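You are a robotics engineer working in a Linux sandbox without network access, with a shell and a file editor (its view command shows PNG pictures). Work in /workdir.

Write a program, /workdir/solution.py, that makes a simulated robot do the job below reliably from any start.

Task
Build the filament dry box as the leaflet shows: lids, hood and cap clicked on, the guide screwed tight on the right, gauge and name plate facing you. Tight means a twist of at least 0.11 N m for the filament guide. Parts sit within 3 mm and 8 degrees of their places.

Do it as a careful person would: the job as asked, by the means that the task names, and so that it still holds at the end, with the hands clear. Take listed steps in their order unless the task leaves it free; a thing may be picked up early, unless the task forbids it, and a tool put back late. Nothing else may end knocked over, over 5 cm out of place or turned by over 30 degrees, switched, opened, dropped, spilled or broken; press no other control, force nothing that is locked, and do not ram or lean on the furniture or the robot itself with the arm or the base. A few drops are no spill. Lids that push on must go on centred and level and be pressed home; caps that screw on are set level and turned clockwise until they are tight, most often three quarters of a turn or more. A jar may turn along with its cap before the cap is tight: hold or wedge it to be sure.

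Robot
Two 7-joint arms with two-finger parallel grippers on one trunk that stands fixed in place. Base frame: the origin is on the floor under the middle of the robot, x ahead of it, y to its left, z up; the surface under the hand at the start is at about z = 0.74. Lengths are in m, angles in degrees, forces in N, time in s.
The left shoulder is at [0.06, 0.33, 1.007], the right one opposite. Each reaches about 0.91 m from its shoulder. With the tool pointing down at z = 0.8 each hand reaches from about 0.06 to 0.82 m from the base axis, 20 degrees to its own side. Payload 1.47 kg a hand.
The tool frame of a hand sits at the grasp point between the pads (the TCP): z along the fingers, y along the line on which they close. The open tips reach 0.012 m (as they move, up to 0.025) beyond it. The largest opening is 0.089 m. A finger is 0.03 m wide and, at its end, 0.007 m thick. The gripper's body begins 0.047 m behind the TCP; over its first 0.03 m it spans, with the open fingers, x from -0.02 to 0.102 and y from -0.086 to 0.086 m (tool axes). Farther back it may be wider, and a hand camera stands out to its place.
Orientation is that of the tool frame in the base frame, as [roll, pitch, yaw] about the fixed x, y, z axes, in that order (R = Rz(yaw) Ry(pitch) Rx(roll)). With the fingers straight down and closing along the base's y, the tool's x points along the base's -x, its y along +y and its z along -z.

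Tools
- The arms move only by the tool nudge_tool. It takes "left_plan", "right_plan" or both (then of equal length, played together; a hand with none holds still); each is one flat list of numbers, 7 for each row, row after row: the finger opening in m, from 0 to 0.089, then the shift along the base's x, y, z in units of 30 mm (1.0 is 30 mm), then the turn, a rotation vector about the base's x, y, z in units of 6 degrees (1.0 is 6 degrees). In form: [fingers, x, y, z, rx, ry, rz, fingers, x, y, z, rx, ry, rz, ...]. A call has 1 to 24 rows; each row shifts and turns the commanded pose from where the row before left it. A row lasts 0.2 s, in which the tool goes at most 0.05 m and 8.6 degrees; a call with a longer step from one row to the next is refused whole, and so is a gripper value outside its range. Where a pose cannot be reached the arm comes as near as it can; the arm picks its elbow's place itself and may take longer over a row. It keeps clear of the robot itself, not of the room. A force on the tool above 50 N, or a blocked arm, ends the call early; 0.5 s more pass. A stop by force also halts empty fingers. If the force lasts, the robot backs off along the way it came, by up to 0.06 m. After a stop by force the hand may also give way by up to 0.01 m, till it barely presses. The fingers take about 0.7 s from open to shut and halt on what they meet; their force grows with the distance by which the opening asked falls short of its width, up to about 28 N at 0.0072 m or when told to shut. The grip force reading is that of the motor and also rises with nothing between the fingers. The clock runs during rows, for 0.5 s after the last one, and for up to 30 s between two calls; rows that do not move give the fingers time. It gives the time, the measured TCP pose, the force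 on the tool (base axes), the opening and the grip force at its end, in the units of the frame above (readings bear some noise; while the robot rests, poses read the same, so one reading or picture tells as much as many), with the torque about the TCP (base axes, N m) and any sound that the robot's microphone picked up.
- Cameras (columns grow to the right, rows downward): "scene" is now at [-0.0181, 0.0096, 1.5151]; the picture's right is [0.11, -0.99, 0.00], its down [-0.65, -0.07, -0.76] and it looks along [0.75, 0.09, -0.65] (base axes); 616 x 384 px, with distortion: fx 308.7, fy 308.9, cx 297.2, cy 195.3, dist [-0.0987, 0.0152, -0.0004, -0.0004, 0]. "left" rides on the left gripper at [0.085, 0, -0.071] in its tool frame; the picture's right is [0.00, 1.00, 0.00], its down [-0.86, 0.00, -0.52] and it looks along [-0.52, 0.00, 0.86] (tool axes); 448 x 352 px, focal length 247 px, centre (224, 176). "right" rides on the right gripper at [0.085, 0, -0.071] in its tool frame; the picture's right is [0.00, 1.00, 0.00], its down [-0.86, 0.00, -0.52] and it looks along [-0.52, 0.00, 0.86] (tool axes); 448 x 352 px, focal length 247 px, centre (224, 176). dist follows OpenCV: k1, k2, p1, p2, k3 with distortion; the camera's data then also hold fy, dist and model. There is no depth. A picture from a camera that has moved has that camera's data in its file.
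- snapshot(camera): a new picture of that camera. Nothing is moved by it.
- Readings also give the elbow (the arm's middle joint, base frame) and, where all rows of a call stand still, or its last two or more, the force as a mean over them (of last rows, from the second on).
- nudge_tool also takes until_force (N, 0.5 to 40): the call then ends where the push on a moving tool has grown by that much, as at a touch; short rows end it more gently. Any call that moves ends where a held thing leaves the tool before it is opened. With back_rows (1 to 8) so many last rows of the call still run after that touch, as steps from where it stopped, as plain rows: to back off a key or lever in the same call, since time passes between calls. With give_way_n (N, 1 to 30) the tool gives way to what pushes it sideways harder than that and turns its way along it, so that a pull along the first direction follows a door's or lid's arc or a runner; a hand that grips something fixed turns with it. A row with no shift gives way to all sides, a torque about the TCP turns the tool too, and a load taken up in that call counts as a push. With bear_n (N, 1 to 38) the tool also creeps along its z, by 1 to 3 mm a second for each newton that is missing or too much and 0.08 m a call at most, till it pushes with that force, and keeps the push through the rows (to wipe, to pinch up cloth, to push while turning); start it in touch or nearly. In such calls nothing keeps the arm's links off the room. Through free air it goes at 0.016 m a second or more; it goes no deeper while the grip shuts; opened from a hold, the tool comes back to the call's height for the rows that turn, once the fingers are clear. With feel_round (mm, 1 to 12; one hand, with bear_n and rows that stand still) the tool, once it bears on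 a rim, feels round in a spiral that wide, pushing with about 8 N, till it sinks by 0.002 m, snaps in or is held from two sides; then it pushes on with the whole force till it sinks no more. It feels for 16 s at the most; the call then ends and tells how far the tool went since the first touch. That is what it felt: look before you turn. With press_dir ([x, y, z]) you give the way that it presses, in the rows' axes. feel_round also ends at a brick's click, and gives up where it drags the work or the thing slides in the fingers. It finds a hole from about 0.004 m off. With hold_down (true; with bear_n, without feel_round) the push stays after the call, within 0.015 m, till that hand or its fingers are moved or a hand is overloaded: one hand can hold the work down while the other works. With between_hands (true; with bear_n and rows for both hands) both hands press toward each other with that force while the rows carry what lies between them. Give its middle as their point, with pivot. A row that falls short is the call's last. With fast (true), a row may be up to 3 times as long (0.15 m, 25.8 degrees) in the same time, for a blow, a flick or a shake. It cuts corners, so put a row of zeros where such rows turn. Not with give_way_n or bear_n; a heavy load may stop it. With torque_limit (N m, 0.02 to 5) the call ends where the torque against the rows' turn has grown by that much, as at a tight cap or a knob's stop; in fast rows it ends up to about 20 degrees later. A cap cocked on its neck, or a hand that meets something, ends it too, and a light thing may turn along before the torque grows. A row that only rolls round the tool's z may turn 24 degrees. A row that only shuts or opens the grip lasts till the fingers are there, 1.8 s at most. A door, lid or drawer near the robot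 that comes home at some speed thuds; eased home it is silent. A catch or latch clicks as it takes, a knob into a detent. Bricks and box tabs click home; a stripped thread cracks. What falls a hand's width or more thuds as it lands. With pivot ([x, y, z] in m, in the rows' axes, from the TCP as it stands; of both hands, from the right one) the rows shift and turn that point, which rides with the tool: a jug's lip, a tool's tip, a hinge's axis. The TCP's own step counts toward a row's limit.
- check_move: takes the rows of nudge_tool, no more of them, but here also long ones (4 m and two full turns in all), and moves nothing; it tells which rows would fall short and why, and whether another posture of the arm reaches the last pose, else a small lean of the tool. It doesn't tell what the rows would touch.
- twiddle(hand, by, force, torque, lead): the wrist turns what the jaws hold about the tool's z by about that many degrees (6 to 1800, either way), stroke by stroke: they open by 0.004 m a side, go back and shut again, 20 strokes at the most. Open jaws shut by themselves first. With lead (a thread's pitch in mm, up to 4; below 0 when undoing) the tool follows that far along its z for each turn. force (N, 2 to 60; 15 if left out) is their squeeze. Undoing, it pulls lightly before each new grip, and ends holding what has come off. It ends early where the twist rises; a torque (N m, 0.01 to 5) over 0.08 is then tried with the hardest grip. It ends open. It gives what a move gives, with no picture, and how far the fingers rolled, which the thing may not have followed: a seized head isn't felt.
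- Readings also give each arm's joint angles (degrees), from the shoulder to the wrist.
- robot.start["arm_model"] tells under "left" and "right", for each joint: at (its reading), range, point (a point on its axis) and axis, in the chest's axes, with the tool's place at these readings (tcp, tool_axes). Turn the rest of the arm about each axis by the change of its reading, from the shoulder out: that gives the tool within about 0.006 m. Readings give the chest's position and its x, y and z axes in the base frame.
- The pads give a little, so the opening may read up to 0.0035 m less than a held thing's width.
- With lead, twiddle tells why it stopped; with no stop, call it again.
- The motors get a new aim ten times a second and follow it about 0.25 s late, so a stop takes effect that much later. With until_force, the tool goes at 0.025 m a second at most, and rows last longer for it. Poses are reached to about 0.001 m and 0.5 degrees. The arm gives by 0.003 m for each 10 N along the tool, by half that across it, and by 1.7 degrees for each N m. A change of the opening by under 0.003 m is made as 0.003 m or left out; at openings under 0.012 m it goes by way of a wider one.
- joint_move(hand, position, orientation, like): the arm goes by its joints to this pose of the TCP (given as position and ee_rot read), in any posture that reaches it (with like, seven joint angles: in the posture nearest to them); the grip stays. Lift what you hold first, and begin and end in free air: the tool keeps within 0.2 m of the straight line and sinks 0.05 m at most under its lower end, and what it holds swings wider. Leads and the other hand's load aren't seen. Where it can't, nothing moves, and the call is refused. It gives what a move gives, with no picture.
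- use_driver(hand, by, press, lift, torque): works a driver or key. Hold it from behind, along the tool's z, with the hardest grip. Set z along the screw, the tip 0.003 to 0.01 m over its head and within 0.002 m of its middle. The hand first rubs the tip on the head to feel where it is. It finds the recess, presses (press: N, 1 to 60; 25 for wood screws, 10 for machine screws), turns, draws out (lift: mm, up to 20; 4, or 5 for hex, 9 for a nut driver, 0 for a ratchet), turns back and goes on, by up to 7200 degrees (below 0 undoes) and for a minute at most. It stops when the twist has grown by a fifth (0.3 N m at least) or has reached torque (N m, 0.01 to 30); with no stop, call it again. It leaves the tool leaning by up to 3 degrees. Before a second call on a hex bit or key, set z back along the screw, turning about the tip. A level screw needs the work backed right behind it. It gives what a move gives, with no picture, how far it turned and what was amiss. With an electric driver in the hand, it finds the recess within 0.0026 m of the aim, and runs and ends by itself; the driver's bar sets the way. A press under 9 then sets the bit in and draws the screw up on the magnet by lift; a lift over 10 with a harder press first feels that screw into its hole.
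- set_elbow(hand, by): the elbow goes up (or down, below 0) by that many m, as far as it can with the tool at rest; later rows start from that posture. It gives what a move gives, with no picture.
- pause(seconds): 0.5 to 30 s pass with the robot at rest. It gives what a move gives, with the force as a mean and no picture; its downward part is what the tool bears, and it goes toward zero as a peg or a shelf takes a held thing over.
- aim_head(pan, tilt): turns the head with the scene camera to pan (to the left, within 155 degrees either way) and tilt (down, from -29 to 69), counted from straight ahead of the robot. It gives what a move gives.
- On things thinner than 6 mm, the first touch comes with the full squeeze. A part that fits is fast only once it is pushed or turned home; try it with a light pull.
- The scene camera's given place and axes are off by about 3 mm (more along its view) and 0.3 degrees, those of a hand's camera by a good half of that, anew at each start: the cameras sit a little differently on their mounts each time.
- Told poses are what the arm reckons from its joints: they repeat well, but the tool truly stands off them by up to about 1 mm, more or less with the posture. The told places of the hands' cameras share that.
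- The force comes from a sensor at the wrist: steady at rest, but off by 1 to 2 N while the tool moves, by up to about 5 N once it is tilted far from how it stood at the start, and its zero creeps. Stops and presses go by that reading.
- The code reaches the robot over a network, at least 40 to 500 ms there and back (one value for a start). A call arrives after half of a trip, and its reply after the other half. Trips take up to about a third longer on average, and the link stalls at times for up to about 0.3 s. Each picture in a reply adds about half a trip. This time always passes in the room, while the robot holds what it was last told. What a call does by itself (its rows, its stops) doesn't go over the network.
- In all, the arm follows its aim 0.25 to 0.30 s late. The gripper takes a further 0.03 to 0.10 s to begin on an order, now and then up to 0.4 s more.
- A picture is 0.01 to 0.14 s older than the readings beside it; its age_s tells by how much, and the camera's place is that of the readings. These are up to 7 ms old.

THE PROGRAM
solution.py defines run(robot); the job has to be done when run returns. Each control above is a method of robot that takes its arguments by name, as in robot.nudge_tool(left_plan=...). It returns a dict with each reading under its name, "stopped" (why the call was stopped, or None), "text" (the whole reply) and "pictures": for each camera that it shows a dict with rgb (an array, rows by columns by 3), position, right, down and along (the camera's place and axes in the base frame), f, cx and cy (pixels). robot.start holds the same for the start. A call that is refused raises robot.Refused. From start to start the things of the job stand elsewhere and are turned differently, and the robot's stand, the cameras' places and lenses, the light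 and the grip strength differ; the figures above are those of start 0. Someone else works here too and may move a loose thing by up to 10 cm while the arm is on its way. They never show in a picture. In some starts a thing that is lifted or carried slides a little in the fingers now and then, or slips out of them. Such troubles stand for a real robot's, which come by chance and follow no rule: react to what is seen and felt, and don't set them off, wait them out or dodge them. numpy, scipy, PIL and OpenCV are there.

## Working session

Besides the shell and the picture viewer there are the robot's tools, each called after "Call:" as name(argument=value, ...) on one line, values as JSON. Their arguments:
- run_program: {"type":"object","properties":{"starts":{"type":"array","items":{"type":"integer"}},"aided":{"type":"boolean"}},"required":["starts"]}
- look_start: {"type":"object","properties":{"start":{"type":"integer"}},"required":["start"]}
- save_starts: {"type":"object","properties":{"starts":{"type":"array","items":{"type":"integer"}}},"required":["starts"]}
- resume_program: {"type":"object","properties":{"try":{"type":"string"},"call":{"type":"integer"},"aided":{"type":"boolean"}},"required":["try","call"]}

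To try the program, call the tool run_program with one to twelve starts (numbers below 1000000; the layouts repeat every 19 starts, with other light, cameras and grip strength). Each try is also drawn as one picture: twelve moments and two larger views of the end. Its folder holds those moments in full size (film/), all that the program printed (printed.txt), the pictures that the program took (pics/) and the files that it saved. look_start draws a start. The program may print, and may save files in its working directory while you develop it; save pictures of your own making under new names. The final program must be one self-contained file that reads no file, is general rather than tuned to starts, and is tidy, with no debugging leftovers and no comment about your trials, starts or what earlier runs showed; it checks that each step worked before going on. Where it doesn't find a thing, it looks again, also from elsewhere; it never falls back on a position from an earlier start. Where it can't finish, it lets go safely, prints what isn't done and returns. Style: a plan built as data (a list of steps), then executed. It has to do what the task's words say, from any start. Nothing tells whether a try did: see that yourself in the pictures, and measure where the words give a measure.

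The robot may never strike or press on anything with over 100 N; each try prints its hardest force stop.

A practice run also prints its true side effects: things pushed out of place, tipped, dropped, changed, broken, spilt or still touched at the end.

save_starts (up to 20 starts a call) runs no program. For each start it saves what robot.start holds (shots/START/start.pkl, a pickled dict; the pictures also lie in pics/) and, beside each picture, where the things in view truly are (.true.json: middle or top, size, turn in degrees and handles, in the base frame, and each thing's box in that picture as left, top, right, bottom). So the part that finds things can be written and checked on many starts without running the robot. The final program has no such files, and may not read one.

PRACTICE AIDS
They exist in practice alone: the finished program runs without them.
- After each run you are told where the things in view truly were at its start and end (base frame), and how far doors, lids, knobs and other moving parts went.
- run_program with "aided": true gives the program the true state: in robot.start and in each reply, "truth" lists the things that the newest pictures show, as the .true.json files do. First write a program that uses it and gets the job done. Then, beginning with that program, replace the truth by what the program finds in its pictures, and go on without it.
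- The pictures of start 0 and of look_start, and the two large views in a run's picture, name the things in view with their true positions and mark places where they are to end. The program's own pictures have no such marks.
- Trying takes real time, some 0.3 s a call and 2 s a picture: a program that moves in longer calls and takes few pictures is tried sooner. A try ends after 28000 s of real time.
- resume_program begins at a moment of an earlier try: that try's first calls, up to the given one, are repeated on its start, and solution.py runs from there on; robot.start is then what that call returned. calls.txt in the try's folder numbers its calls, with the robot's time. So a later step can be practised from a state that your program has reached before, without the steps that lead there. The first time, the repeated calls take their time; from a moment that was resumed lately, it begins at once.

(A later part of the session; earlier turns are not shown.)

```bash
cd /workdir && wc -l src/*.py && cat src/j_job.py
```

```text
    91 src/a_geom.py
    78 src/b_kin.py
   157 src/c_shape.py
    45 src/d_models.py
   205 src/d_parts.py
   172 src/e_view.py
   268 src/e_work.py
   244 src/f_plan.py
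   165 src/g_arm.py
   576 src/j_job.py
    25 src/k_main.py
  2026 total


# ---------------------------------------------------------------- getting about and looking

INVENTORY = {FOOT: 1, SPOOL: 1, ROLLER: 2, RACK: 1, JAR: 0, POT: 3, HOOD: 1, LID: 3, GUIDE: 1, CAP: 1, PLATE: 1, GAUGE: 1}
LOOKOUTS = ((0.58, 0.52), (0.76, 0.42), (0.76, 0.15), (0.50, 0.31), (0.53, 0.08))


class Bench:
    """What stands on the table, and the hands that go about over it and look at it."""

    def __init__(self, robot):
        self.robot, self.planner = robot, Planner(robot.start)
        state = dict(robot.start)
        self.arms = {hand: Arm(robot, hand, state, self.planner.arms[hand].shoulder) for hand in HANDS}
        self.things, self.holders, self.ground = [], [], None
        self.surveys, self.lids_lost = 0, 0

    @property
    def foot(self):
        return self.things[0]

    @property
    def base(self):
        """The part by which the box is best seen: the foot, until the hood is on."""
        return [thing for thing in self.things if thing.seat is not None and thing.kind in (FOOT, HOOD)][-1]

    def bodies(self, *but):
        clutter = [(self.ground, frame())] if self.ground else []
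        return self.holders + clutter + [thing.body for thing in self.things if thing not in but]

    def overhead(self, hand, tool, q, gap):
        """A pose above `tool`, clear of all that stands on the table, and the posture there."""
        top = max([apply(thing.T, thing.kind.shape.corners)[:, 2].max() for thing in self.things] + [TABLE + 0.13])
        rise = max(0.0, top + 0.11 - tool[2, 3])
        inward = unit((self.planner.arms[hand].shoulder - tool[:3, 3]) * [1, 1, 0])
        ways = itertools.product(np.arange(0, 0.3, 0.03), (0, 0.5, 1))
        for pull, righting in sorted(ways, key=lambda way: way[0] + 0.1 * way[1]):
            high = frame(inward * pull + Z * rise) @ about(tool[:3, 3], swing(tool[:3, 2], -Z), righting) @ tool
            path = [between(tool, high, share) for share in np.linspace(0.125, 1, 8)]
            found = self.planner.track(hand, q, path, self.bodies())
            if found is not None and not any(hand_hits(T, gap, self.bodies()) for T in path):
                return high, found
        raise Trouble(f"no free way up for the {hand} hand")

    def rise(self, arm):
        high, _ = self.overhead(arm.hand, arm.pose, arm.q, arm.gap)
        if distance(high, arm.pose) > 0.005:
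            arm.follow([high], 0.04, rest=0)

    def park(self, arm):
        pose = shift(0.38, 0.5 * self.planner.arms[arm.hand].side, 1.07) @ tool_axes(0, 10)
        if distance(arm.pose, pose) > 0.02:
            self.rise(arm)
            arm.jump(pose, self.planner.postures(arm.hand, pose[None])[0][0])

    def travel(self, hand, tool, q, opening):
        """Takes an empty hand to a pose, with the other one out of the way."""
        arm = self.arms[hand]
        for other in self.arms.values():
            if other is not arm:
                self.park(other)
        q = self.planner.arms[hand].solve(tool[None], q[None])[0][0]
        path = [between(arm.pose, tool, share) for share in np.linspace(0.1, 1, 10)]
        found = self.planner.track(hand, arm.q, path, self.bodies()) if distance(arm.pose, tool) < 0.3 else None
        if (found is None or np.abs(found - q).max() > 30
                or any(hand_hits(T, gap, self.bodies(), 0.015) for T in path for gap in (arm.gap, opening))):
            high, q = self.overhead(hand, tool, q, opening)
            self.rise(arm)
            try:
                arm.jump(high, q)
            except Trouble:
                self.park(arm)
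                arm.jump(high, q)
        arm.opening = opening
        arm.follow([tool], 0.035, rest=3)
        return arm

    def study(self, point, sights=(-Z,), hands=HANDS, spans=(0.17, 0.22)):
        """Takes a hand to where its camera looks at a point along about one of the lines of sight."""
        turns = [tool_axes(*angles) for angles in itertools.product(range(-150, 151, 15), range(-24, 91, 12))]
        tools, misses = [], []
        for R, span, pitch in itertools.product(turns, spans, (10, 0, 22)):
            aim = R @ MOUNT @ turn(X, pitch) @ shift(z=span)
            miss = min(angle_between(aim[:3, 2], sight) for sight in sights)
            if miss < 25:
                tools.append(frame(point - aim[:3, 3]) @ R)
                misses.append(miss / 15 + 5 * span + abs(pitch - 10) / 40)
        options = [(cost + miss + distance(self.arms[hand].pose, tool), hand, tool, q) for hand in hands if tools
                   for tool, miss, q, cost in zip(tools, misses, *self.planner.postures(hand, np.array(tools)))]
        for cost, hand, tool, q in sorted(options, key=lambda option: option[0]):
            eye = (tool @ MOUNT)[:3, 3]
            near = [point + 0.035 * unit(eye - point)]
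            if np.isfinite(cost) and not (
                    hand_hits(tool, OPEN, self.bodies(), 0.015) or self.planner.arm_hits(hand, q, self.bodies())
                    or any(shape.hides(T, eye, near, 0.005)[0] for shape, T in self.bodies())):
                return self.travel(hand, tool, q, OPEN)
        raise NoWay("no hand can get a look there")

    def survey(self):
        """Looks over the whole table, each time from somewhat different places."""
        aside, sights = (0.0, 0.04, -0.03)[self.surveys % 3], []
        self.surveys += 1
        for hand, arm in self.arms.items():
            tools = np.array([shift(x + abs(aside) - 0.036, (y + aside) * self.planner.arms[hand].side, 1.04)
                              @ tool_axes(0, 31) for x, y in LOOKOUTS])
            views = [self.travel(hand, tool, q, OPEN).look()
                     for tool, q, cost in zip(tools, *self.planner.postures(hand, tools)) if np.isfinite(cost)]
            views = arm.calibrate(views) if arm.table is None else views
            sights += [Patches(view, arm.table) for view in views]
        self.park(arm)
        scene = View(self.robot.snapshot(camera="scene")["pictures"]["scene"])
        self.take_stock(sights + [Patches(scene, table_colour([scene]))])
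        if any(self.missing(kind) for kind in INVENTORY) and self.surveys < 3:
            raise Trouble("not all parts are to be seen")

    def missing(self, kind):
        """How many things of a kind are yet to be found. A pot knocked out of the box may still have its lid on."""
        if kind is JAR:
            return min(self.missing(POT), self.lids_lost)
        return INVENTORY[kind] - sum(kind in thing.kind.parts for thing in self.things)

    def take_stock(self, sights):
        """Finds the box and all loose parts.

        What turns up in a new place may lie anyhow; what is out of sight is taken to be where it was last seen.
        """
        known, self.ground = self.things, Ground(sights)
        self.things = [thing for thing in known if thing.seat is not None]
        if known:
            self.check_box(sights, [thing for thing in known if thing.kind is LID and thing.seat is None])
            self.things += [thing for thing in known if thing.kind is RACK]
        for sight, holder in itertools.product(sights, self.holders + [t.body for t in self.things if t.kind is RACK]):
            sight.claim(*holder)
        for kind in INVENTORY:
            if self.things:
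                self.ground.shut_out_furniture(sights)
            count = self.missing(kind)
            earlier = [thing for thing in known if thing.kind is kind and thing.sure and thing not in self.things]
            search = Search(sights, kind, self.ground, self.bodies(), bool(known and kind.grasps))
            found = [Thing(kind, T, sure=not known) for T in search.best(count)]
            found = [next((old for old in earlier if np.hypot(*(old.centre - new.centre)[:2]) < 0.007), new) for new in found]
            self.things += (found + [thing for thing in earlier if thing not in found])[:count]
            if not self.things:
                raise Trouble("the foot is nowhere to be seen")
        self.foot.seat = (0, 0, 0)
        self.holders = self.holders if known else [(SPOOL_HOLDER, thing.T) for thing in self.things if thing.kind is SPOOL]
        self.ground.add_clutter(sights, [thing.body for thing in self.things] + self.holders)

    def check_box(self, sights, loose_lids):
        """Follows the box if it has been shifted, and gives up the parts that are neither seen nor covered in their seats."""
        base, near = self.base, nearest_sights(sights, self.base.centre)
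        built = Shape([solid.placed(inverse(base.T) @ thing.T) for thing in self.things for solid in thing.kind.shape.coloured])
        tries = [climb(near, built, shift(x, y) @ base.T, [X, Y], [Z]) for x in (0, -0.06, 0.06) for y in (0, -0.06, 0.06)]
        self.move_box(base, max(tries, key=lambda found: found[0])[1])
        self.move_box(base, Fitter([sight.view for sight in near[:2]], base.kind.shape, base.T,
                                   [slide(X, 0.014), slide(Y, 0.014), swivel(Z, 8)], others=self.bodies(base)).best().T)
        for thing in sorted(self.things, key=lambda thing: -thing.centre[2]):
            covered = any(other.kind.shape.hides(other.T, thing.centre + Z, [thing.centre], 0)[0]
                          for other in self.things + loose_lids if other is not thing)
            fixed = thing is self.foot or (thing.fast and thing.kind is not LID)
            if fixed or covered or likeness(nearest_sights(sights, thing.centre), *thing.body) > 0.2:
                for sight in sights:
                    sight.claim(*thing.body)
            else:
                self.things.remove(thing)
                thing.sure = False
                self.lids_lost += thing.kind is LID and thing.pressed

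    def move_box(self, part, T):
        """Takes all that is built in along, as one part of it comes to lie at T."""
        move = T @ np.linalg.inv(part.T)
        for thing in self.things:
            if thing.seat is not None:
                thing.T = move @ thing.T

    def sight(self, thing, arm, view):
        """A view sorted into colours, in which all other things have claimed their pixels."""
        sight = Patches(view, arm.table)
        for other in self.things:
            if other is not thing:
                sight.claim(*other.body)
        return sight

    def locate(self, thing, arm, view, reach=0.012):
        """The pose of a thing in a close view; it may lie `reach` aside. On a large one the camera's own error shows."""
        wide = [slide(X, reach), slide(Y, reach)] + [swivel(Z, 700 * reach)] * (not thing.kind.stands_round(thing.T))
        slack = [slide(Z, 0.002), swivel(X, 0.7), swivel(Y, 0.7)] * thing.kind.large
        fit = Fitter([view], thing.kind.shape, thing.T, wide, slack, self.bodies(thing)).best()
        if thing.kind in (FOOT, HOOD):
            found = fit.score > 0.38
        else:
            found = fit.score > 0.2 and likeness([self.sight(thing, arm, view)], thing.kind.shape, fit.T) > 0.2
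        if fit.share < 0.1 or not found:
            thing.sure = False
            raise Trouble(f"the {thing.kind.name} is not where it was")
        return fit.plain

    def locate_box(self, arm, view):
        """Follows the box by its base or, once that is screwed on, by the guide."""
        part = next((thing for thing in self.things if thing.kind is GUIDE and thing.fast), self.base)
        self.move_box(part, self.locate(part, arm, view, 0.005))

    def locate_held(self, thing, arm, view, grip):
        """The frame of a held thing in the tool's. It is taken to have slid only if that fits clearly better."""
        tool, shape, sight = arm.pose, thing.kind.shape, self.sight(thing, arm, view)
        x, y, z = tool[:3, :3].T
        rocking = [swivel(x, 1), swivel(z, 1)]
        still = Fitter([view], shape, tool @ grip, [slide(axis, 0.0012) for axis in (x, y, z)], rocking + [swivel(y, 1)])
        slid = Fitter([view], shape, tool @ grip, [slide(x, 0.007), slide(z, 0.007), swivel(y, 10)], rocking + [slide(y, 0.0008)])
        fits = [(odds * fit.score * likeness([sight], shape, fit.T), fit.T) for odds, fit in ((1.25, still.best()), (1, slid.best()))]
        thing.T = max(fits, key=lambda fit: fit[0])[1]
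        return inverse(tool) @ thing.T

    def examine(self, thing):
        """Looks closely at a small part that has been upset, from several sides, to learn how it lies.

        The ends of a lid or the cap look much alike, so it also counts which way round they were last found.
        """
        sights = []
        for way in (-Z, Y - Z, X - Z, -Y - Z):
            with contextlib.suppress(NoWay):
                arm = self.study(thing.centre, [way])
                sights.append(self.sight(thing, arm, arm.look()))
        T = next(Search(sights, thing.kind, self.ground, self.bodies(thing), True).best(1), None) if sights else None
        if T is None:
            raise Trouble(f"the {thing.kind.name} is not to be made out")
        if thing.kind in (LID, CAP):
            T = max(T, thing.kind.end_for_end(T), key=lambda way: (
                thing.upset * round(way[:3, 2] @ thing.T[:3, 2]) + (thing.kind is CAP) * hollowness(sights, way)))
        thing.T, thing.sure, thing.upset, thing.faced = T, True, True, thing.kind not in MARKED

    def read_face(self, thing, sides=(-1, 1)):
        """Looks at a broad face of the gauge or the plate, whose front has marks on its upper half."""
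        shape, normal = thing.kind.shape, thing.T[:3, 0]
        arm = self.study(thing.centre, [-side * normal - 0.8 * Z for side in sides if side * normal[2] > -0.6])
        view = arm.look()
        thing.T = self.locate(thing, arm, view, 0.008)
        side, ticks = np.sign((view.eye - thing.centre) @ normal), np.linspace(-1, 1, 40)
        half = shape.high - shape.middle - [0, 0.002, 0.002]
        face = apply(thing.T, shape.middle + half * [(side, side * y, -z) for z in ticks for y in ticks])
        shades = view.colours(view.project(face).reshape(40, 40, 2)).mean(axis=2)
        marks = (shades < 0.8 * ndimage.grey_closing(shades, (9, 9))) & view.shows(face, self.bodies(thing)).reshape(40, 40)
        thing.faced = marks.mean() > 0.03
        if thing.faced:
            quarters = np.argmax([np.rot90(marks, k)[4:22].sum() for k in range(4)])
            thing.T = thing.T @ about(shape.middle, side * X, -90 * quarters)
        if thing.faced != (side < 0):
            thing.T = thing.T @ turn(Z, 180)


# ---------------------------------------------------------------- handling

class Job(Bench):
    """The actions of the plan."""

    def seated(self, step):
        return next((thing for thing in self.things if thing.seat == step.seat and thing.kind is step.kind), None)
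< truncated lines 272-312 >
... self.bodies(thing))
            if not transfer:
                raise NoWay(f"no way to bring the {thing.kind.name} to its place")
            hold, opening, way = transfer.pick
            arm, hover = self.arms[hold.hand], frame(way * HOVER) @ hold.tool
            if seen_by is arm and distance(arm.pose, hover) < 0.03 and np.linalg.norm(twist_between(arm.pose, hover)) < 20:
                return arm, transfer
            if thing.kind.large and transfer.goal is goal and seen_by is not arm:
                self.locate_box(arm, self.study(self.foot.centre + 0.12 * Z, hands=[hold.hand]).look())
            seen_by = self.travel(hold.hand, hover, hold.q, opening)
            thing.T = self.locate(thing, arm, arm.look())
        raise Trouble(f"the {thing.kind.name} does not stay in one place")

    def grip(self, thing, arm, access):
        """Comes down on a thing, looks once more and shuts the fingers. Gives its frame in the tool's."""
        hold, arm.opening, way = access
        grip, before, thing.sure = inverse(hold.tool) @ thing.T, thing.centre, False
        arm.follow([frame(way * HOVER) @ hold.tool], 0.015, rest=3)
        if arm.follow([frame(way * 0.004) @ hold.tool], 0.005, until_force=5):
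            raise Trouble(f"the hand met something on its way to the {thing.kind.name}")
        thing.T = self.locate(thing, arm, arm.look(), 0.004)
        arm.settle(frame((thing.centre - before) * [1, 1, 0]) @ hold.tool)
        arm.fingers(hold.grasp.width - 0.012)
        if not arm.holds(hold.grasp.width):
            raise Trouble(f"the grip on the {thing.kind.name} failed")
        return grip

    def put(self, thing, arm, transfer, grip, step):
        """Carries a gripped thing to the end of the transfer, which is the step's seat if one is given.

        The cap would hide its seat from the camera, so the hand steps aside with it to look.
        """
        kind, grasp = thing.kind, transfer.pick.hold.grasp
        path = self.planner.carry(arm.hand, arm.q, arm.pose, transfer.place.hold.tool, kind, grip,
                                  grasp.width, self.bodies(thing))
        if path is None:
            raise Trouble(f"no free way for the {kind.name}")
        arm.follow(path, 0.025, rest=3)
        for _ in range(4):
            hover = arm.pose
            if step and kind is CAP:
                arm.follow([frame(-0.025 * unit(hover[:3, 0] * [1, 1, 0])) @ hover], 0.015, rest=3)
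            if not arm.holds(grasp.width):
                raise Trouble(f"the {kind.name} slipped out")
            view = arm.look()
            grip = self.locate_held(thing, arm, view, grip)
            if step and not kind.large:
                self.locate_box(arm, view)
            goal = nearest_alike(kind, self.seat_of(step) if step else transfer.goal, thing.T)
            above = shift(z=thing.T[2, 3] - goal[2, 3]) @ goal
            arm.settle(above @ inverse(grip))
            if distance(above, hover @ grip) < 0.004 and np.linalg.norm(twist_between(above, thing.T)) < 3:
                left = arm.lower((arm.pose @ grip)[2, 3] - goal[2, 3], wiggle=bool(step))
                if left < 0.003 if step else -0.0032 < left < 0.008:
                    thing.T = shift(z=goal[2, 3] - (arm.pose @ grip)[2, 3]) @ arm.pose @ grip
                    return
                arm.follow([shift(z=0.012) @ arm.pose], 0.006)
        raise Misfit(f"the {kind.name} does not go into its place")

    def deliver(self, thing, arm, transfer, grip, step):
        """Puts a thing down as planned or, failing that, back where it was.

        An upset lid or cap that does not fit is taken to have been held the wrong way up.
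        """
        back = Transfer(transfer.place, transfer.pick, thing.T)
        try:
            self.put(thing, arm, transfer, grip, step)
        except Trouble as trouble:
            if arm.holds(transfer.pick.hold.grasp.width):
                self.put(thing, arm, back, grip, None)
                self.let_go(arm, back.place)
                if isinstance(trouble, Misfit) and step and thing.upset and thing.kind in (LID, CAP):
                    thing.T, thing.sure = thing.kind.end_for_end(thing.T), True
            raise

    def let_go(self, arm, access):
        arm.fingers(access.opening)
        arm.follow([frame(access.way * HOVER) @ arm.pose], 0.015)

    def move(self, thing, goal, step=None):
        """Takes a thing one leg of its way to the goal, the step's seat if one is given. Gives the arm once there."""
        arm, transfer = self.approach(thing, goal)
        grip, up = self.grip(thing, arm, transfer.pick), thing.T[2, :3]
        if any(transfer.pick.hold.grasp is haul for haul in thing.kind.hauls):
            arm.follow([between(thing.T, transfer.goal, share) @ inverse(grip) for share in np.linspace(0.1, 1, 10)], 0.012)
            thing.T = frame(Z * (thing.T - arm.pose @ grip)[2, 3]) @ arm.pose @ grip
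        else:
            self.deliver(thing, arm, transfer, grip, step if transfer.goal is goal else None)
        self.let_go(arm, transfer.place)
        thing.T, thing.sure = thing.kind.levelled(thing.T), angle_between(up, thing.T[2, :3]) < 30
        return arm if transfer.goal is goal else None

    def bring(self, thing, step):
        """Brings a part to the step's seat, by way of other places if need be."""
        for _ in range(7):
            if not (thing.sure or thing.kind.large):
                self.examine(thing)
            if not thing.faced:
                self.read_face(thing)
            arm = self.move(thing, self.seat_of(step), step)
            if arm:
                return self.confirm(thing, arm, step)
        raise Trouble(f"the {thing.kind.name} does not get to its place")

    def clear_way(self, thing, goal):
        """Puts aside a loose part that keeps the hands from another."""
        others = [other for other in self.things if other.seat is None and other.kind.grasps and other is not thing]
        for other in sorted(others, key=lambda other: distance(other.T, thing.T))[:3]:
            if self.plan(thing, goal, self.bodies(thing, other)):
                for T in itertools.chain(*self.spots(other, other.kind.rests[:1], 0.06)):
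                    if distance(T, thing.T) > 0.18 and self.planner.route(other.kind, other.T, T, self.bodies(other)):
                        return self.move(other, T)
        raise Trouble(f"no way to bring the {thing.kind.name} to its place")

    def place(self, step):
        """Seats the nearest loose part of the kind that there is a way for, or else makes way for one."""
        loose = [thing for thing in self.things if thing.kind is step.kind and thing.seat is None]
        if not loose:
            raise Trouble(f"no {step.kind.name} is to be seen")
        loose.sort(key=lambda thing: (thing.sure, distance(thing.T, self.seat_of(step))))
        for thing in loose:
            with contextlib.suppress(NoWay):
                return self.bring(thing, step)
        return self.clear_way(loose[0], self.seat_of(step))

    def confirm(self, thing, arm, step):
        """Makes sure that a part sits in its seat, the right way round."""
        view = arm.look()
        if thing.kind is not HOOD:
            self.locate_box(arm, view)
        thing.T = nearest_alike(thing.kind, self.seat_of(step), thing.T)
        thing.T, thing.sure = self.locate(thing, arm, view, 0.004), False
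        if distance(thing.T, self.seat_of(step)) > 0.004:
            raise Trouble(f"the {thing.kind.name} does not sit right")
        if not thing.faced:
            self.read_face(thing, sides=[-1])
        thing.sure = True
        if thing.kind not in MARKED or np.linalg.norm(twist_between(thing.T, self.seat_of(step))) < 20:
            thing.seat = step.seat

    def reach(self, thing, grasps, price=lambda hold: 0.0):
        """Brings a hand over a thing that is to stay where it is, and looks at it from there."""
        holds = sum(self.planner.holds(Kind(thing.kind.name, thing.kind.shape), [thing.T @ S for S in ROUND], grasps), [])
        holds.sort(key=lambda hold: hold.cost + np.abs(hold.q - self.arms[hold.hand].q).max() / 100)
        found = (self.planner.access(hold, thing.body, self.bodies(thing), PLACE_MARGINS) for hold in holds)
        found = list(itertools.islice(filter(None, found), 12))
        if not found:
            raise Trouble(f"no hand gets at the {thing.kind.name}")
        hold, opening, way = min(found, key=lambda access: price(access.hold))
        arm, before = self.travel(hold.hand, frame(way * HOVER) @ hold.tool, hold.q, 0.045), thing.centre
        thing.T = self.locate(thing, arm, arm.look(), 0.004)
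        return arm, Access(hold._replace(tool=frame(thing.centre - before) @ hold.tool), opening, way)

    def sink(self, thing, depth):
        """Takes a part to have gone deeper into its seat, as far as that goes."""
        thing.T = shift(z=-min(depth, thing.T[2, 3] - apply(self.foot.T, np.divide(thing.seat, 1000))[2])) @ thing.T

    def made_fast(self, thing):
        """A part that is fast sits right in its seat, so its place also tells that of the box."""
        seen, thing.T = thing.T, nearest_alike(thing.kind, self.foot.T @ mm(*thing.seat), thing.T)
        self.move_box(thing, shift(*(seen - thing.T)[:2, 3]) @ thing.T)
        thing.fast = True

    def doubt(self, kind):
        """Has the parts of a kind pressed home once more."""
        for thing in self.things:
            thing.fast &= thing.kind is not kind

    def click(self, step):
        """Presses a part home with the shut finger tips. One that is silent twice under the full force is home already.

        The push on the cap slants toward the middle of the box, so that it does not pry the hood off.
        If the hood turns out to be home after a pop, it is the cap that has let go.
        """
        thing = self.seated(step)
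        arm, (hold, _, way) = self.reach(thing, presses(thing.kind.shape.high[2] * 1000))
        arm.fingers(0.0)
        arm.follow([frame(way * HOVER) @ hold.tool, frame(way * 0.004) @ hold.tool], 0.012)
        arm.settle(hold.tool)
        snaps, inward = arm.snaps, unit((self.foot.T[:3, 3] - thing.centre) * [1, 1, 0])
        firm = arm.press(0.016, 42, inward * (0.34 if thing.kind is CAP else 0.0))
        arm.follow([frame(way * HOVER) @ arm.pose], 0.02)
        snapped = arm.snaps > snaps
        home, thing.pressed = snapped or (firm and thing.pressed), firm or snapped
        if not home:
            raise Trouble(f"the {thing.kind.name} did not click")
        if thing.kind is HOOD and not snapped:
            self.doubt(CAP)
        self.made_fast(thing)

    def sweep(self, thing, hold):
        """The angles, from counter-clockwise to clockwise, to which an open hand can swing round a thing."""
        angles, bodies = [0], self.bodies(thing)
        for sense in (1, -1):
            q = hold.q
            for angle in sense * np.arange(8, 49, 8):
                tool = about(thing.centre, Z, angle) @ hold.tool
                q = self.planner.track(hold.hand, q, [tool], bodies, AT_EASE)
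                if q is None or hand_hits(tool, hold.grasp.width + 0.02, bodies):
                    break
                angles.append(angle)
        return max(angles), min(angles)

    def screw(self, step):
        """Turns a part clockwise, stroke by stroke, until it is tight."""
        thing = self.seated(step)
        arm, access = self.reach(thing, thing.kind.grasps, lambda hold: hold.cost - np.ptp(self.sweep(thing, hold)) / 30)
        hold, width = access.hold, access.hold.grasp.width
        first, last = self.sweep(thing, hold)
        offset = frame(-thing.centre) @ hold.tool
        arm.opening = width + 0.02
        arm.follow([frame(access.way * HOVER) @ hold.tool, hold.tool], 0.008)
        for _ in range(1800 // max(first - last, 30)):
            arm.swing(thing.centre, first - twist_between(offset, arm.pose)[2])
            thing.T = self.locate(thing, arm, arm.look(), 0.003)
            arm.settle(frame(thing.centre) @ turn(Z, first) @ offset)
            tight = arm.tighten(thing.centre, first - last, width)
            arm.fingers(width + 0.02)
            self.sink(thing, PITCH * (first - last) / 360)
            if tight:
                self.made_fast(thing)
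                arm.follow([shift(z=0.04) @ arm.pose], 0.015)
                return self.locate_box(arm, arm.look())
        raise Trouble(f"the {thing.kind.name} does not get tight")

    def heed_pops(self):
        """A pop tells that a latch has let go: that of the hood, or of a lid while there is no hood."""
        for arm in self.arms.values():
            if arm.popped:
                print("a latch popped; pressing again")
                self.doubt(HOOD if self.base.kind is HOOD else LID)
            arm.popped = False

    def back_off(self):
        """Frees the hands; what one of them still holds is set down first."""
        for arm in self.arms.values():
            if arm.reading("finger_force") > 8:
                if arm.gap > 0.005:
                    arm.follow([shift(z=TABLE - arm.pose[2, 3]) @ arm.pose], 0.005, until_force=3)
                arm.fingers(arm.gap + 0.01)
            if arm.pose[2, 3] < 1.0:
                ways = [[frame(way * d) @ arm.pose for d in np.linspace(0.01, HOVER, 6)] for way in (Z, -arm.pose[:3, 2])]
                arm.follow(min(ways, key=lambda way: sum(hand_hits(T, arm.gap, self.bodies()) for T in way))[-1:], 0.01)

    def left(self, plan):
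        """The steps that are not done."""
        return [step for step in plan if not self.seated(step) or (step.action != "place" and not self.seated(step).fast)]

    def carry_out(self, plan):
        """Works through the plan, looking over the table afresh after any trouble, and takes the hands away."""
        tries, in_doubt = collections.Counter(), True
        while self.left(plan) and tries[self.left(plan)[0]] < PATIENCE:
            tries[self.left(plan)[0]] += 1
            try:
                if in_doubt:
                    self.back_off()
                    self.survey()
                step = self.left(plan)[0]
                getattr(self, step.action)(step)
                self.planner.whim, in_doubt = 0.0, False
            except Trouble as trouble:
                print(f"{trouble}; looking again")
                self.planner.whim, in_doubt = self.planner.whim + 0.15, True
            self.heed_pops()
        with contextlib.suppress(Trouble):
            self.back_off()
            for arm in self.arms.values():
                self.park(arm)


def nearest_alike(kind, goal, T):
    """Of all poses in which a part lies as in `goal`, the one nearest to T."""
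    if kind.axis is None:
        return goal
    now, wanted = T[:3, :3] @ kind.axis, goal[:3, :3] @ kind.axis
    if kind.axis is X and now @ wanted < 0:
        wanted = -wanted
    return frame(goal[:3, 3], (turn(swing(now, wanted), 1) @ T)[:3, :3])
```

```bash
cd /workdir && cat src/d_parts.py src/k_main.py
```

```text
# ---------------------------------------------------------------- the parts

Grasp = collections.namedtuple("Grasp", "T width cost")


def pinches(at, width, reach, leans, depth=3.0, cost=0.0, sides=(0, 180)):
    """Grasps that close along the y of the frame `at` on its origin, coming from its z.

    The lowest corner of the pads ends `reach` mm past that origin, at each lean of the tool.
    """
    grasps = []
    for side, lean in itertools.product(sides, leans):
        sin, cos = abs(np.sin(np.radians(lean))), max(np.cos(np.radians(lean)), 1e-3)
        deep = np.clip((reach - 15 * sin) / cos, depth, reach)
        aside = np.sign(lean) * np.clip((reach - deep * cos) / max(sin, 1e-3) - 15, -11, 0)
        pad = shift(aside / 1000, 0, finger_tip(width / 1000) - deep / 1000)
        grasps.append(Grasp(at @ tool_axes(side, lean) @ inverse(pad), width / 1000, cost + abs(lean - 15) / 60))
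    return grasps


def all_round(at, width, across, height):
    """Grasps from all round a part that close along the y of the frame `at` in its middle.

    Some come straight at a face. The others slant into a corner so that the pads clear the table
    with the part on either of the two faces there, and so serve to turn it over.
    """
    grasps = []
    for quarter, deep in enumerate((height, across) * 2):
        grasps += pinches(at @ turn(Y, 90 * quarter), width, min(deep / 2 - 2, 6), (-20, 0, 20), cost=0.6)
    for flip, spin, lean, side in itertools.product((0, 180), (0, 180), (30, 60), (0, 180)):
        sin, cos = np.sin(np.radians(lean)), np.cos(np.radians(lean))
        pinched = height - 2 - 30 * sin + (across / 2 - 2) * sin / cos
        pad = mm(across / 2 - 2 - 15 * cos, 0, 2 + 15 * sin - height / 2) @ tool_axes(0, lean) @ turn(Z, side)
        if pinched > 2.5:
            T = at @ turn(Y, flip) @ turn(Z, spin) @ pad @ shift(z=-finger_tip(width / 1000))
            grasps.append(Grasp(T, width / 1000, 0.6 + 4 / pinched))
    return grasps


def presses(height, leans=(12, 20, 30, 40, 50, 60)):
    """Poses in which the lower edge of the shut finger tips lies just over the middle of a top."""
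    edge = shift(-0.015, 0, finger_tip(0))
    return [Grasp(mm(z=height + 4) @ tool_axes(0, lean) @ inverse(edge), 0.0, lean / 60) for lean in leans]


def mm(x=0.0, y=0.0, z=0.0):
    return shift(x / 1000, y / 1000, z / 1000)


class Kind:
    """A sort of part: its shape, the turns that leave it the same, and the ways to grip it.

    It is laid out in one of the `usual` ways, and can lie on the table in its `rests`; `yaws` are the headings
    that a search tells apart. The `spare` grasps serve where it lies otherwise, the `hauls` to slide it along.
    It stands `proud` of its seat by so many millimetres until it is clicked or screwed home.
    It may be made up of other `parts`.
    """

    def __init__(self, name, shape, turns=(frame(),), axis=None, grasps=(), spare=(), hauls=(),
                 usual=(frame(),), rests=(frame(),), yaws=range(0, 180, 15), proud=0.0, parts=()):
        self.name, self.shape, self.turns, self.axis = name, shape, np.array(turns), axis
        self.grasps, self.spare, self.hauls, self.yaws, self.proud = list(grasps), list(spare), hauls, yaws, proud
        self.usual, self.rests = ([shift(z=TABLE - (shape.corners @ R[2, :3]).min()) @ R for R in ways]
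                                  for ways in (usual, rests))
        self.points = shape.surface(min(0.012, shape.radius / 4))
        self.large, self.parts = bool(shape.radius > 0.05), parts or (self,)

    def stands_round(self, T):
        """Whether a turn about the vertical leaves the part the same in this pose."""
        return self.axis is not None and abs(T[2, :3] @ self.axis) > 0.99

    def end_for_end(self, T):
        return T @ about(self.shape.middle, X, 180)

    def levelled(self, T):
        """The same pose, with a round part turned about its axis until its y is level."""
        if self.axis is None or self.stands_round(T):
            return T
        axis = T[:3, :3] @ self.axis
        return frame(T[:3, 3]) @ turn(Z, heading(axis)) @ turn(Y, angle_between(axis, Z) - angle_between(self.axis, Z))


def foot_shape():
    solids = painted(DARK, box((-54.7, 54.8), (-106.5, 106.5), (0, 10), "plain"),
                     box((-74.8, -54), (-107.5, 107.5), (0, 9)), or_else=GREY)
    lines, circles = rectangle(0, 0, 49.4, 101.4, 10), []
    for x, y, outer, inner, top, lip in ((0, 0, (54.8, 106.5), (49.4, 101.4), 17, 14.4),
                                         (-26, -75, (10.6, 20.6), (7.4, 17.4), 17.8, 16.3),
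                                         (-65.8, 0, (7.6, 28.5), (4.7, 25.4), 16.3, 14.8)):
        solids += walls(x, y, outer, inner, (9, lip), "plain")
        solids += walls(x, y, outer, np.array(outer) - 1.5, (lip, top), "plain")
        lines += rectangle(x, y, *outer, top) + rectangle(x, y, *inner, lip)
    lines += rectangle(0, 0, 55.5, 107.8, 1)
    for x, y in RINGS:
        solids.append(cylinder(18.6, (10, 17.7), x, y, "glass", bore=15.5))
        circles += [(x, y, 17.7, 18.6), (x, y, 15.7, 15.5)]
    for x, y in itertools.product((-31, 31), (-34, 34)):
        solids += [box((x - 3, x + 3), (y + s * 4.5, y + s * 10), (10, 31.5)) for s in (-1, 1)]
        solids.append(box((x - 3, x + 3), (y - 10, y + 10), (10, 22.5)))
    return Shape(solids, lines, circles)


def hood_shape():
    outer, inner = (48.4, 100.3), (46.4, 98.3)
    solids = painted(ORANGE, box((-7.8, 7.8), (-29.2, 29.2), (149.6, 172)))
    solids += painted(DARK, box((-48.4, 48.4), (-100.3, 100.3), (147.6, 149.6)), or_else=GREY)
    solids += painted(YELLOW, cylinder(9, (149.6, 153), 0, -71.8), cylinder(4, (153, 163), 0, -71.8), or_else=ORANGE)
    solids += [box((a * 45.4, a * 48.4), (b * 97.3, b * 100.3), (9.5, 147.6)) for a in (-1, 1) for b in (-1, 1)]
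    solids += walls(0, 0, outer, inner, (0, 9.5), "plain") + walls(0, 0, outer, inner, (9.5, 147.6), "glass")
    return Shape(solids, rectangle(0, 0, *outer, 0) + rectangle(0, 0, *outer, 9.5))


RINGS = ((22, 77), (22, -77), (-22, 77))
ROUND = [turn(Z, a) for a in range(0, 360, 15)]
LEANS = (0, 8, 15, 22, 30, 38, 45)
CROSSWISE = turn(Z, 90)

ROUND_RESTS = (frame(), turn(Y, 90), turn(Y, 180))
BLOCK_RESTS = (frame(), turn(Y, 90), turn(X, 90))
HOOD_RESTS = (frame(), turn(Y, -90), turn(Y, 90))
ALL_YAWS = range(0, 360, 15)

FOOT = Kind("foot", foot_shape(), yaws=range(-75, 91, 15))
ROLLER = Kind("roller",
              Shape(painted(ORANGE, drum(10, (-24, 24)), drum(14, (-26.5, -24)), drum(14, (24, 26.5)))
                    + [drum(4, (-34, 34))]),
              [turn(Z, 0), turn(Z, 180)], X, pinches(frame(), 20, 13, (0, 8, 15, 21, 26), sides=(0,)),
              [g for a in (-40, -20, 0, 20, 40) for g in pinches(turn(X, a), 20, 7, (-25, 0, 25), cost=0.6, sides=(0,))],
              usual=[mm(z=8.5)])
POT = Kind("pot",
           Shape(painted(WHITE | GREY, cylinder(15, (0, 33.5)), cylinder(12, (33.5, 39.5)), or_else=ORANGE)
                 + painted(ORANGE, cylinder(9.3, (39.4, 39.5)))),
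           ROUND, Z, pinches(mm(z=27), 30, 10, LEANS, sides=(0,)), all_round(mm(z=19.7), 30, 30, 39.5),
           rests=ROUND_RESTS, yaws=ALL_YAWS)
LID = Kind("lid",
           Shape(painted(TEAL, cylinder(15.45, (0, 10.3))) + [cylinder(14.8, (10.3, 10.9))],
                 circles=[(0, 0, 0, 12.2)] + [(0, 0, 10.9, r + side) for r in (3.1, 6.6, 10.1) for side in (-0.5, 0.5)]),
           ROUND, Z, pinches(mm(z=8), 31.2, 6.3, LEANS, sides=(0,)), all_round(mm(z=5.45), 31.2, 31, 10.9),
           rests=ROUND_RESTS, yaws=ALL_YAWS, proud=1.2)
JAR = Kind("pot with its lid",
           Shape(painted(TEAL, cylinder(15.45, (33.3, 43.6))) + [cylinder(14.8, (43.6, 44.2))]
                 + painted(WHITE | GREY, cylinder(15, (0, 33.3)), or_else=ORANGE)),
           ROUND, Z, pinches(mm(z=38), 31.2, 12, LEANS, sides=(0,)), all_round(mm(z=22.1), 31, 31, 44.2),
           rests=ROUND_RESTS, yaws=ALL_YAWS, parts=(POT, LID))
GAUGE = Kind("gauge", Shape(painted(WHITE | GREY, box((-7, 7), (-17, 17), (0, 32)))),
             grasps=pinches(mm(z=26) @ CROSSWISE, 14, 12, (-15, 0, 15, 30), cost=0.1)
             + pinches(mm(z=28), 34, 6.5, (-15,) + LEANS),
             spare=all_round(mm(z=16), 34, 14, 32) + all_round(mm(z=16) @ CROSSWISE, 14, 34, 32), rests=BLOCK_RESTS)
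PLATE = Kind("name plate", Shape(painted(YELLOW, box((-4, 4), (-25, 25), (0, 24)))),
             grasps=pinches(mm(z=18) @ CROSSWISE, 8, 7, (-15, 0, 15, 30)) + pinches(mm(z=18), 50, 9, (-15,) + LEANS),
             spare=all_round(mm(z=12), 50, 8, 24) + all_round(mm(z=12) @ CROSSWISE, 8, 50, 24), rests=BLOCK_RESTS)
SPOOL = Kind("spool",
             Shape(painted(GREEN, drum(52, (-19, 19), 26))
                   + painted(GREEN, drum(60, (-22, -19), 26), drum(60, (19, 22), 26), or_else=DARK)),
             [turn(Z, a) @ turn(X, b) for a in (0, 180) for b in range(0, 360, 20)], X,
             pinches(mm(z=43) @ CROSSWISE, 44, 17, (0, 20, 40), depth=10, sides=(0,)),
             [g for s in (-1, 1) for g in pinches(mm(-20.5, s * 38, 2.4), 44, 22, (60, 72), 18, 1.0, (0,))],
             usual=[mm(z=6)], rests=(frame(), turn(Y, 90)))
HOOD = Kind("hood", hood_shape(),
            grasps=pinches(mm(z=164), 60, 12, range(-75, 76, 15), depth=8)
            + pinches(mm(z=169), 60, 11, (-90, 90), depth=10)
            + pinches(mm(z=164) @ CROSSWISE, 16, 12, (0, 15, 30), cost=0.2),
            hauls=[g for a in (-1, 1) for b in (-1, 1) for g in pinches(
                mm(a * 20, b * 99.5, 8) @ turn(X, 180) @ turn(Z, 90 + a * 90), 3, 16, (30, 42), 10, sides=(0,))]
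            + [g for a in (-20, 20) for g in pinches(mm(z=173) @ turn(Z, a), 61, 16, (90,), 16)],
            usual=HOOD_RESTS, rests=HOOD_RESTS, yaws=ALL_YAWS, proud=1.2)
GUIDE = Kind("guide",
             Shape(painted(BLUE, cylinder(11.8, (0, 11)), cylinder(13, (11, 21)), cylinder(5, (21, 30))),
                   circles=[(0, 0, 0, 4.7)]),
             ROUND, Z, pinches(mm(z=16), 26, 11, LEANS, depth=5, sides=(0,)), all_round(mm(z=15), 26, 26, 30),
             rests=ROUND_RESTS[:2], yaws=ALL_YAWS, proud=4.8)
CAP = Kind("cap",
           Shape(painted(RED, cylinder(8.95, (0, 14.6)), cylinder(7.5, (14.6, 16), look="plain")),
                 circles=[(0, 0, 0, 5.3), (0, 0, 16, 7.5)]),
           ROUND, Z, pinches(mm(z=11), 18, 8, LEANS, sides=(0,)),
           all_round(mm(z=8), 18, 18, 16) + pinches(mm(z=11), 18, 8, (90,), 5),
           rests=ROUND_RESTS, yaws=ALL_YAWS, proud=1.2)
MARKED = (GAUGE, PLATE)

RACK = Kind("roller rack", Shape(painted(WHITE | GREY, box((-38, 38), (-60, 60), (0, 5)), or_else=DARK)
                                 + [box((a * 28, a * 35), (b * 24, b * 46), (5, 23), "plain")
                                    for a in (-1, 1) for b in (-1, 1)]))
SPOOL_HOLDER = Shape(painted(WHITE | GREY, box((-30, 30), (-52, 52), (-66, -39))))


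class Thing:
    """A part and where it was last seen; once built in, its seat and whether it has been made fast.

    It is `sure` while it is known how it lies, `upset` if that had to be found out anew,
    and `faced` once the marks on its front have been seen.
    """

    def __init__(self, kind, T, sure):
        self.kind, self.T, self.sure, self.upset = kind, T, sure, False
        self.seat, self.pressed, self.fast, self.faced = None, False, False, kind not in MARKED

    @property
    def body(self):
        tippy = self.seat is None and self.kind in (SPOOL, HOOD)
        return self.kind.shape.with_berth(0.004 * tippy), self.T

    @property
    def centre(self):
        return apply(self.T, self.kind.shape.middle)


# ---------------------------------------------------------------- the plan

Step = collections.namedtuple("Step", "action kind seat")
PATIENCE = 7

PLAN = [
    *(Step("place", ROLLER, (0, y, 27)) for y in (34, -34)),
    *(Step("place", POT, (x, y, 10)) for x, y in RINGS),
    *(Step(action, LID, (x, y, 43.3)) for x, y in RINGS for action in ("place", "click")),
    Step("place", GAUGE, (-26, -75, 10)),
    Step("place", PLATE, (-65.8, 0, 9.5)),
    Step("place", SPOOL, (0, 0, 87)),
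    *(Step(action, HOOD, (0, 0, 10)) for action in ("place", "click")),
    *(Step(action, GUIDE, (0, -71.8, 162.3)) for action in ("place", "screw")),
    *(Step(action, CAP, (0, -71.8, 183.9)) for action in ("place", "click")),
]


def run(robot):
    job = Job(robot)
    job.carry_out(PLAN)
    for step in job.left(PLAN):
        print(f"not done: {step.action} the {step.kind.name}")
```

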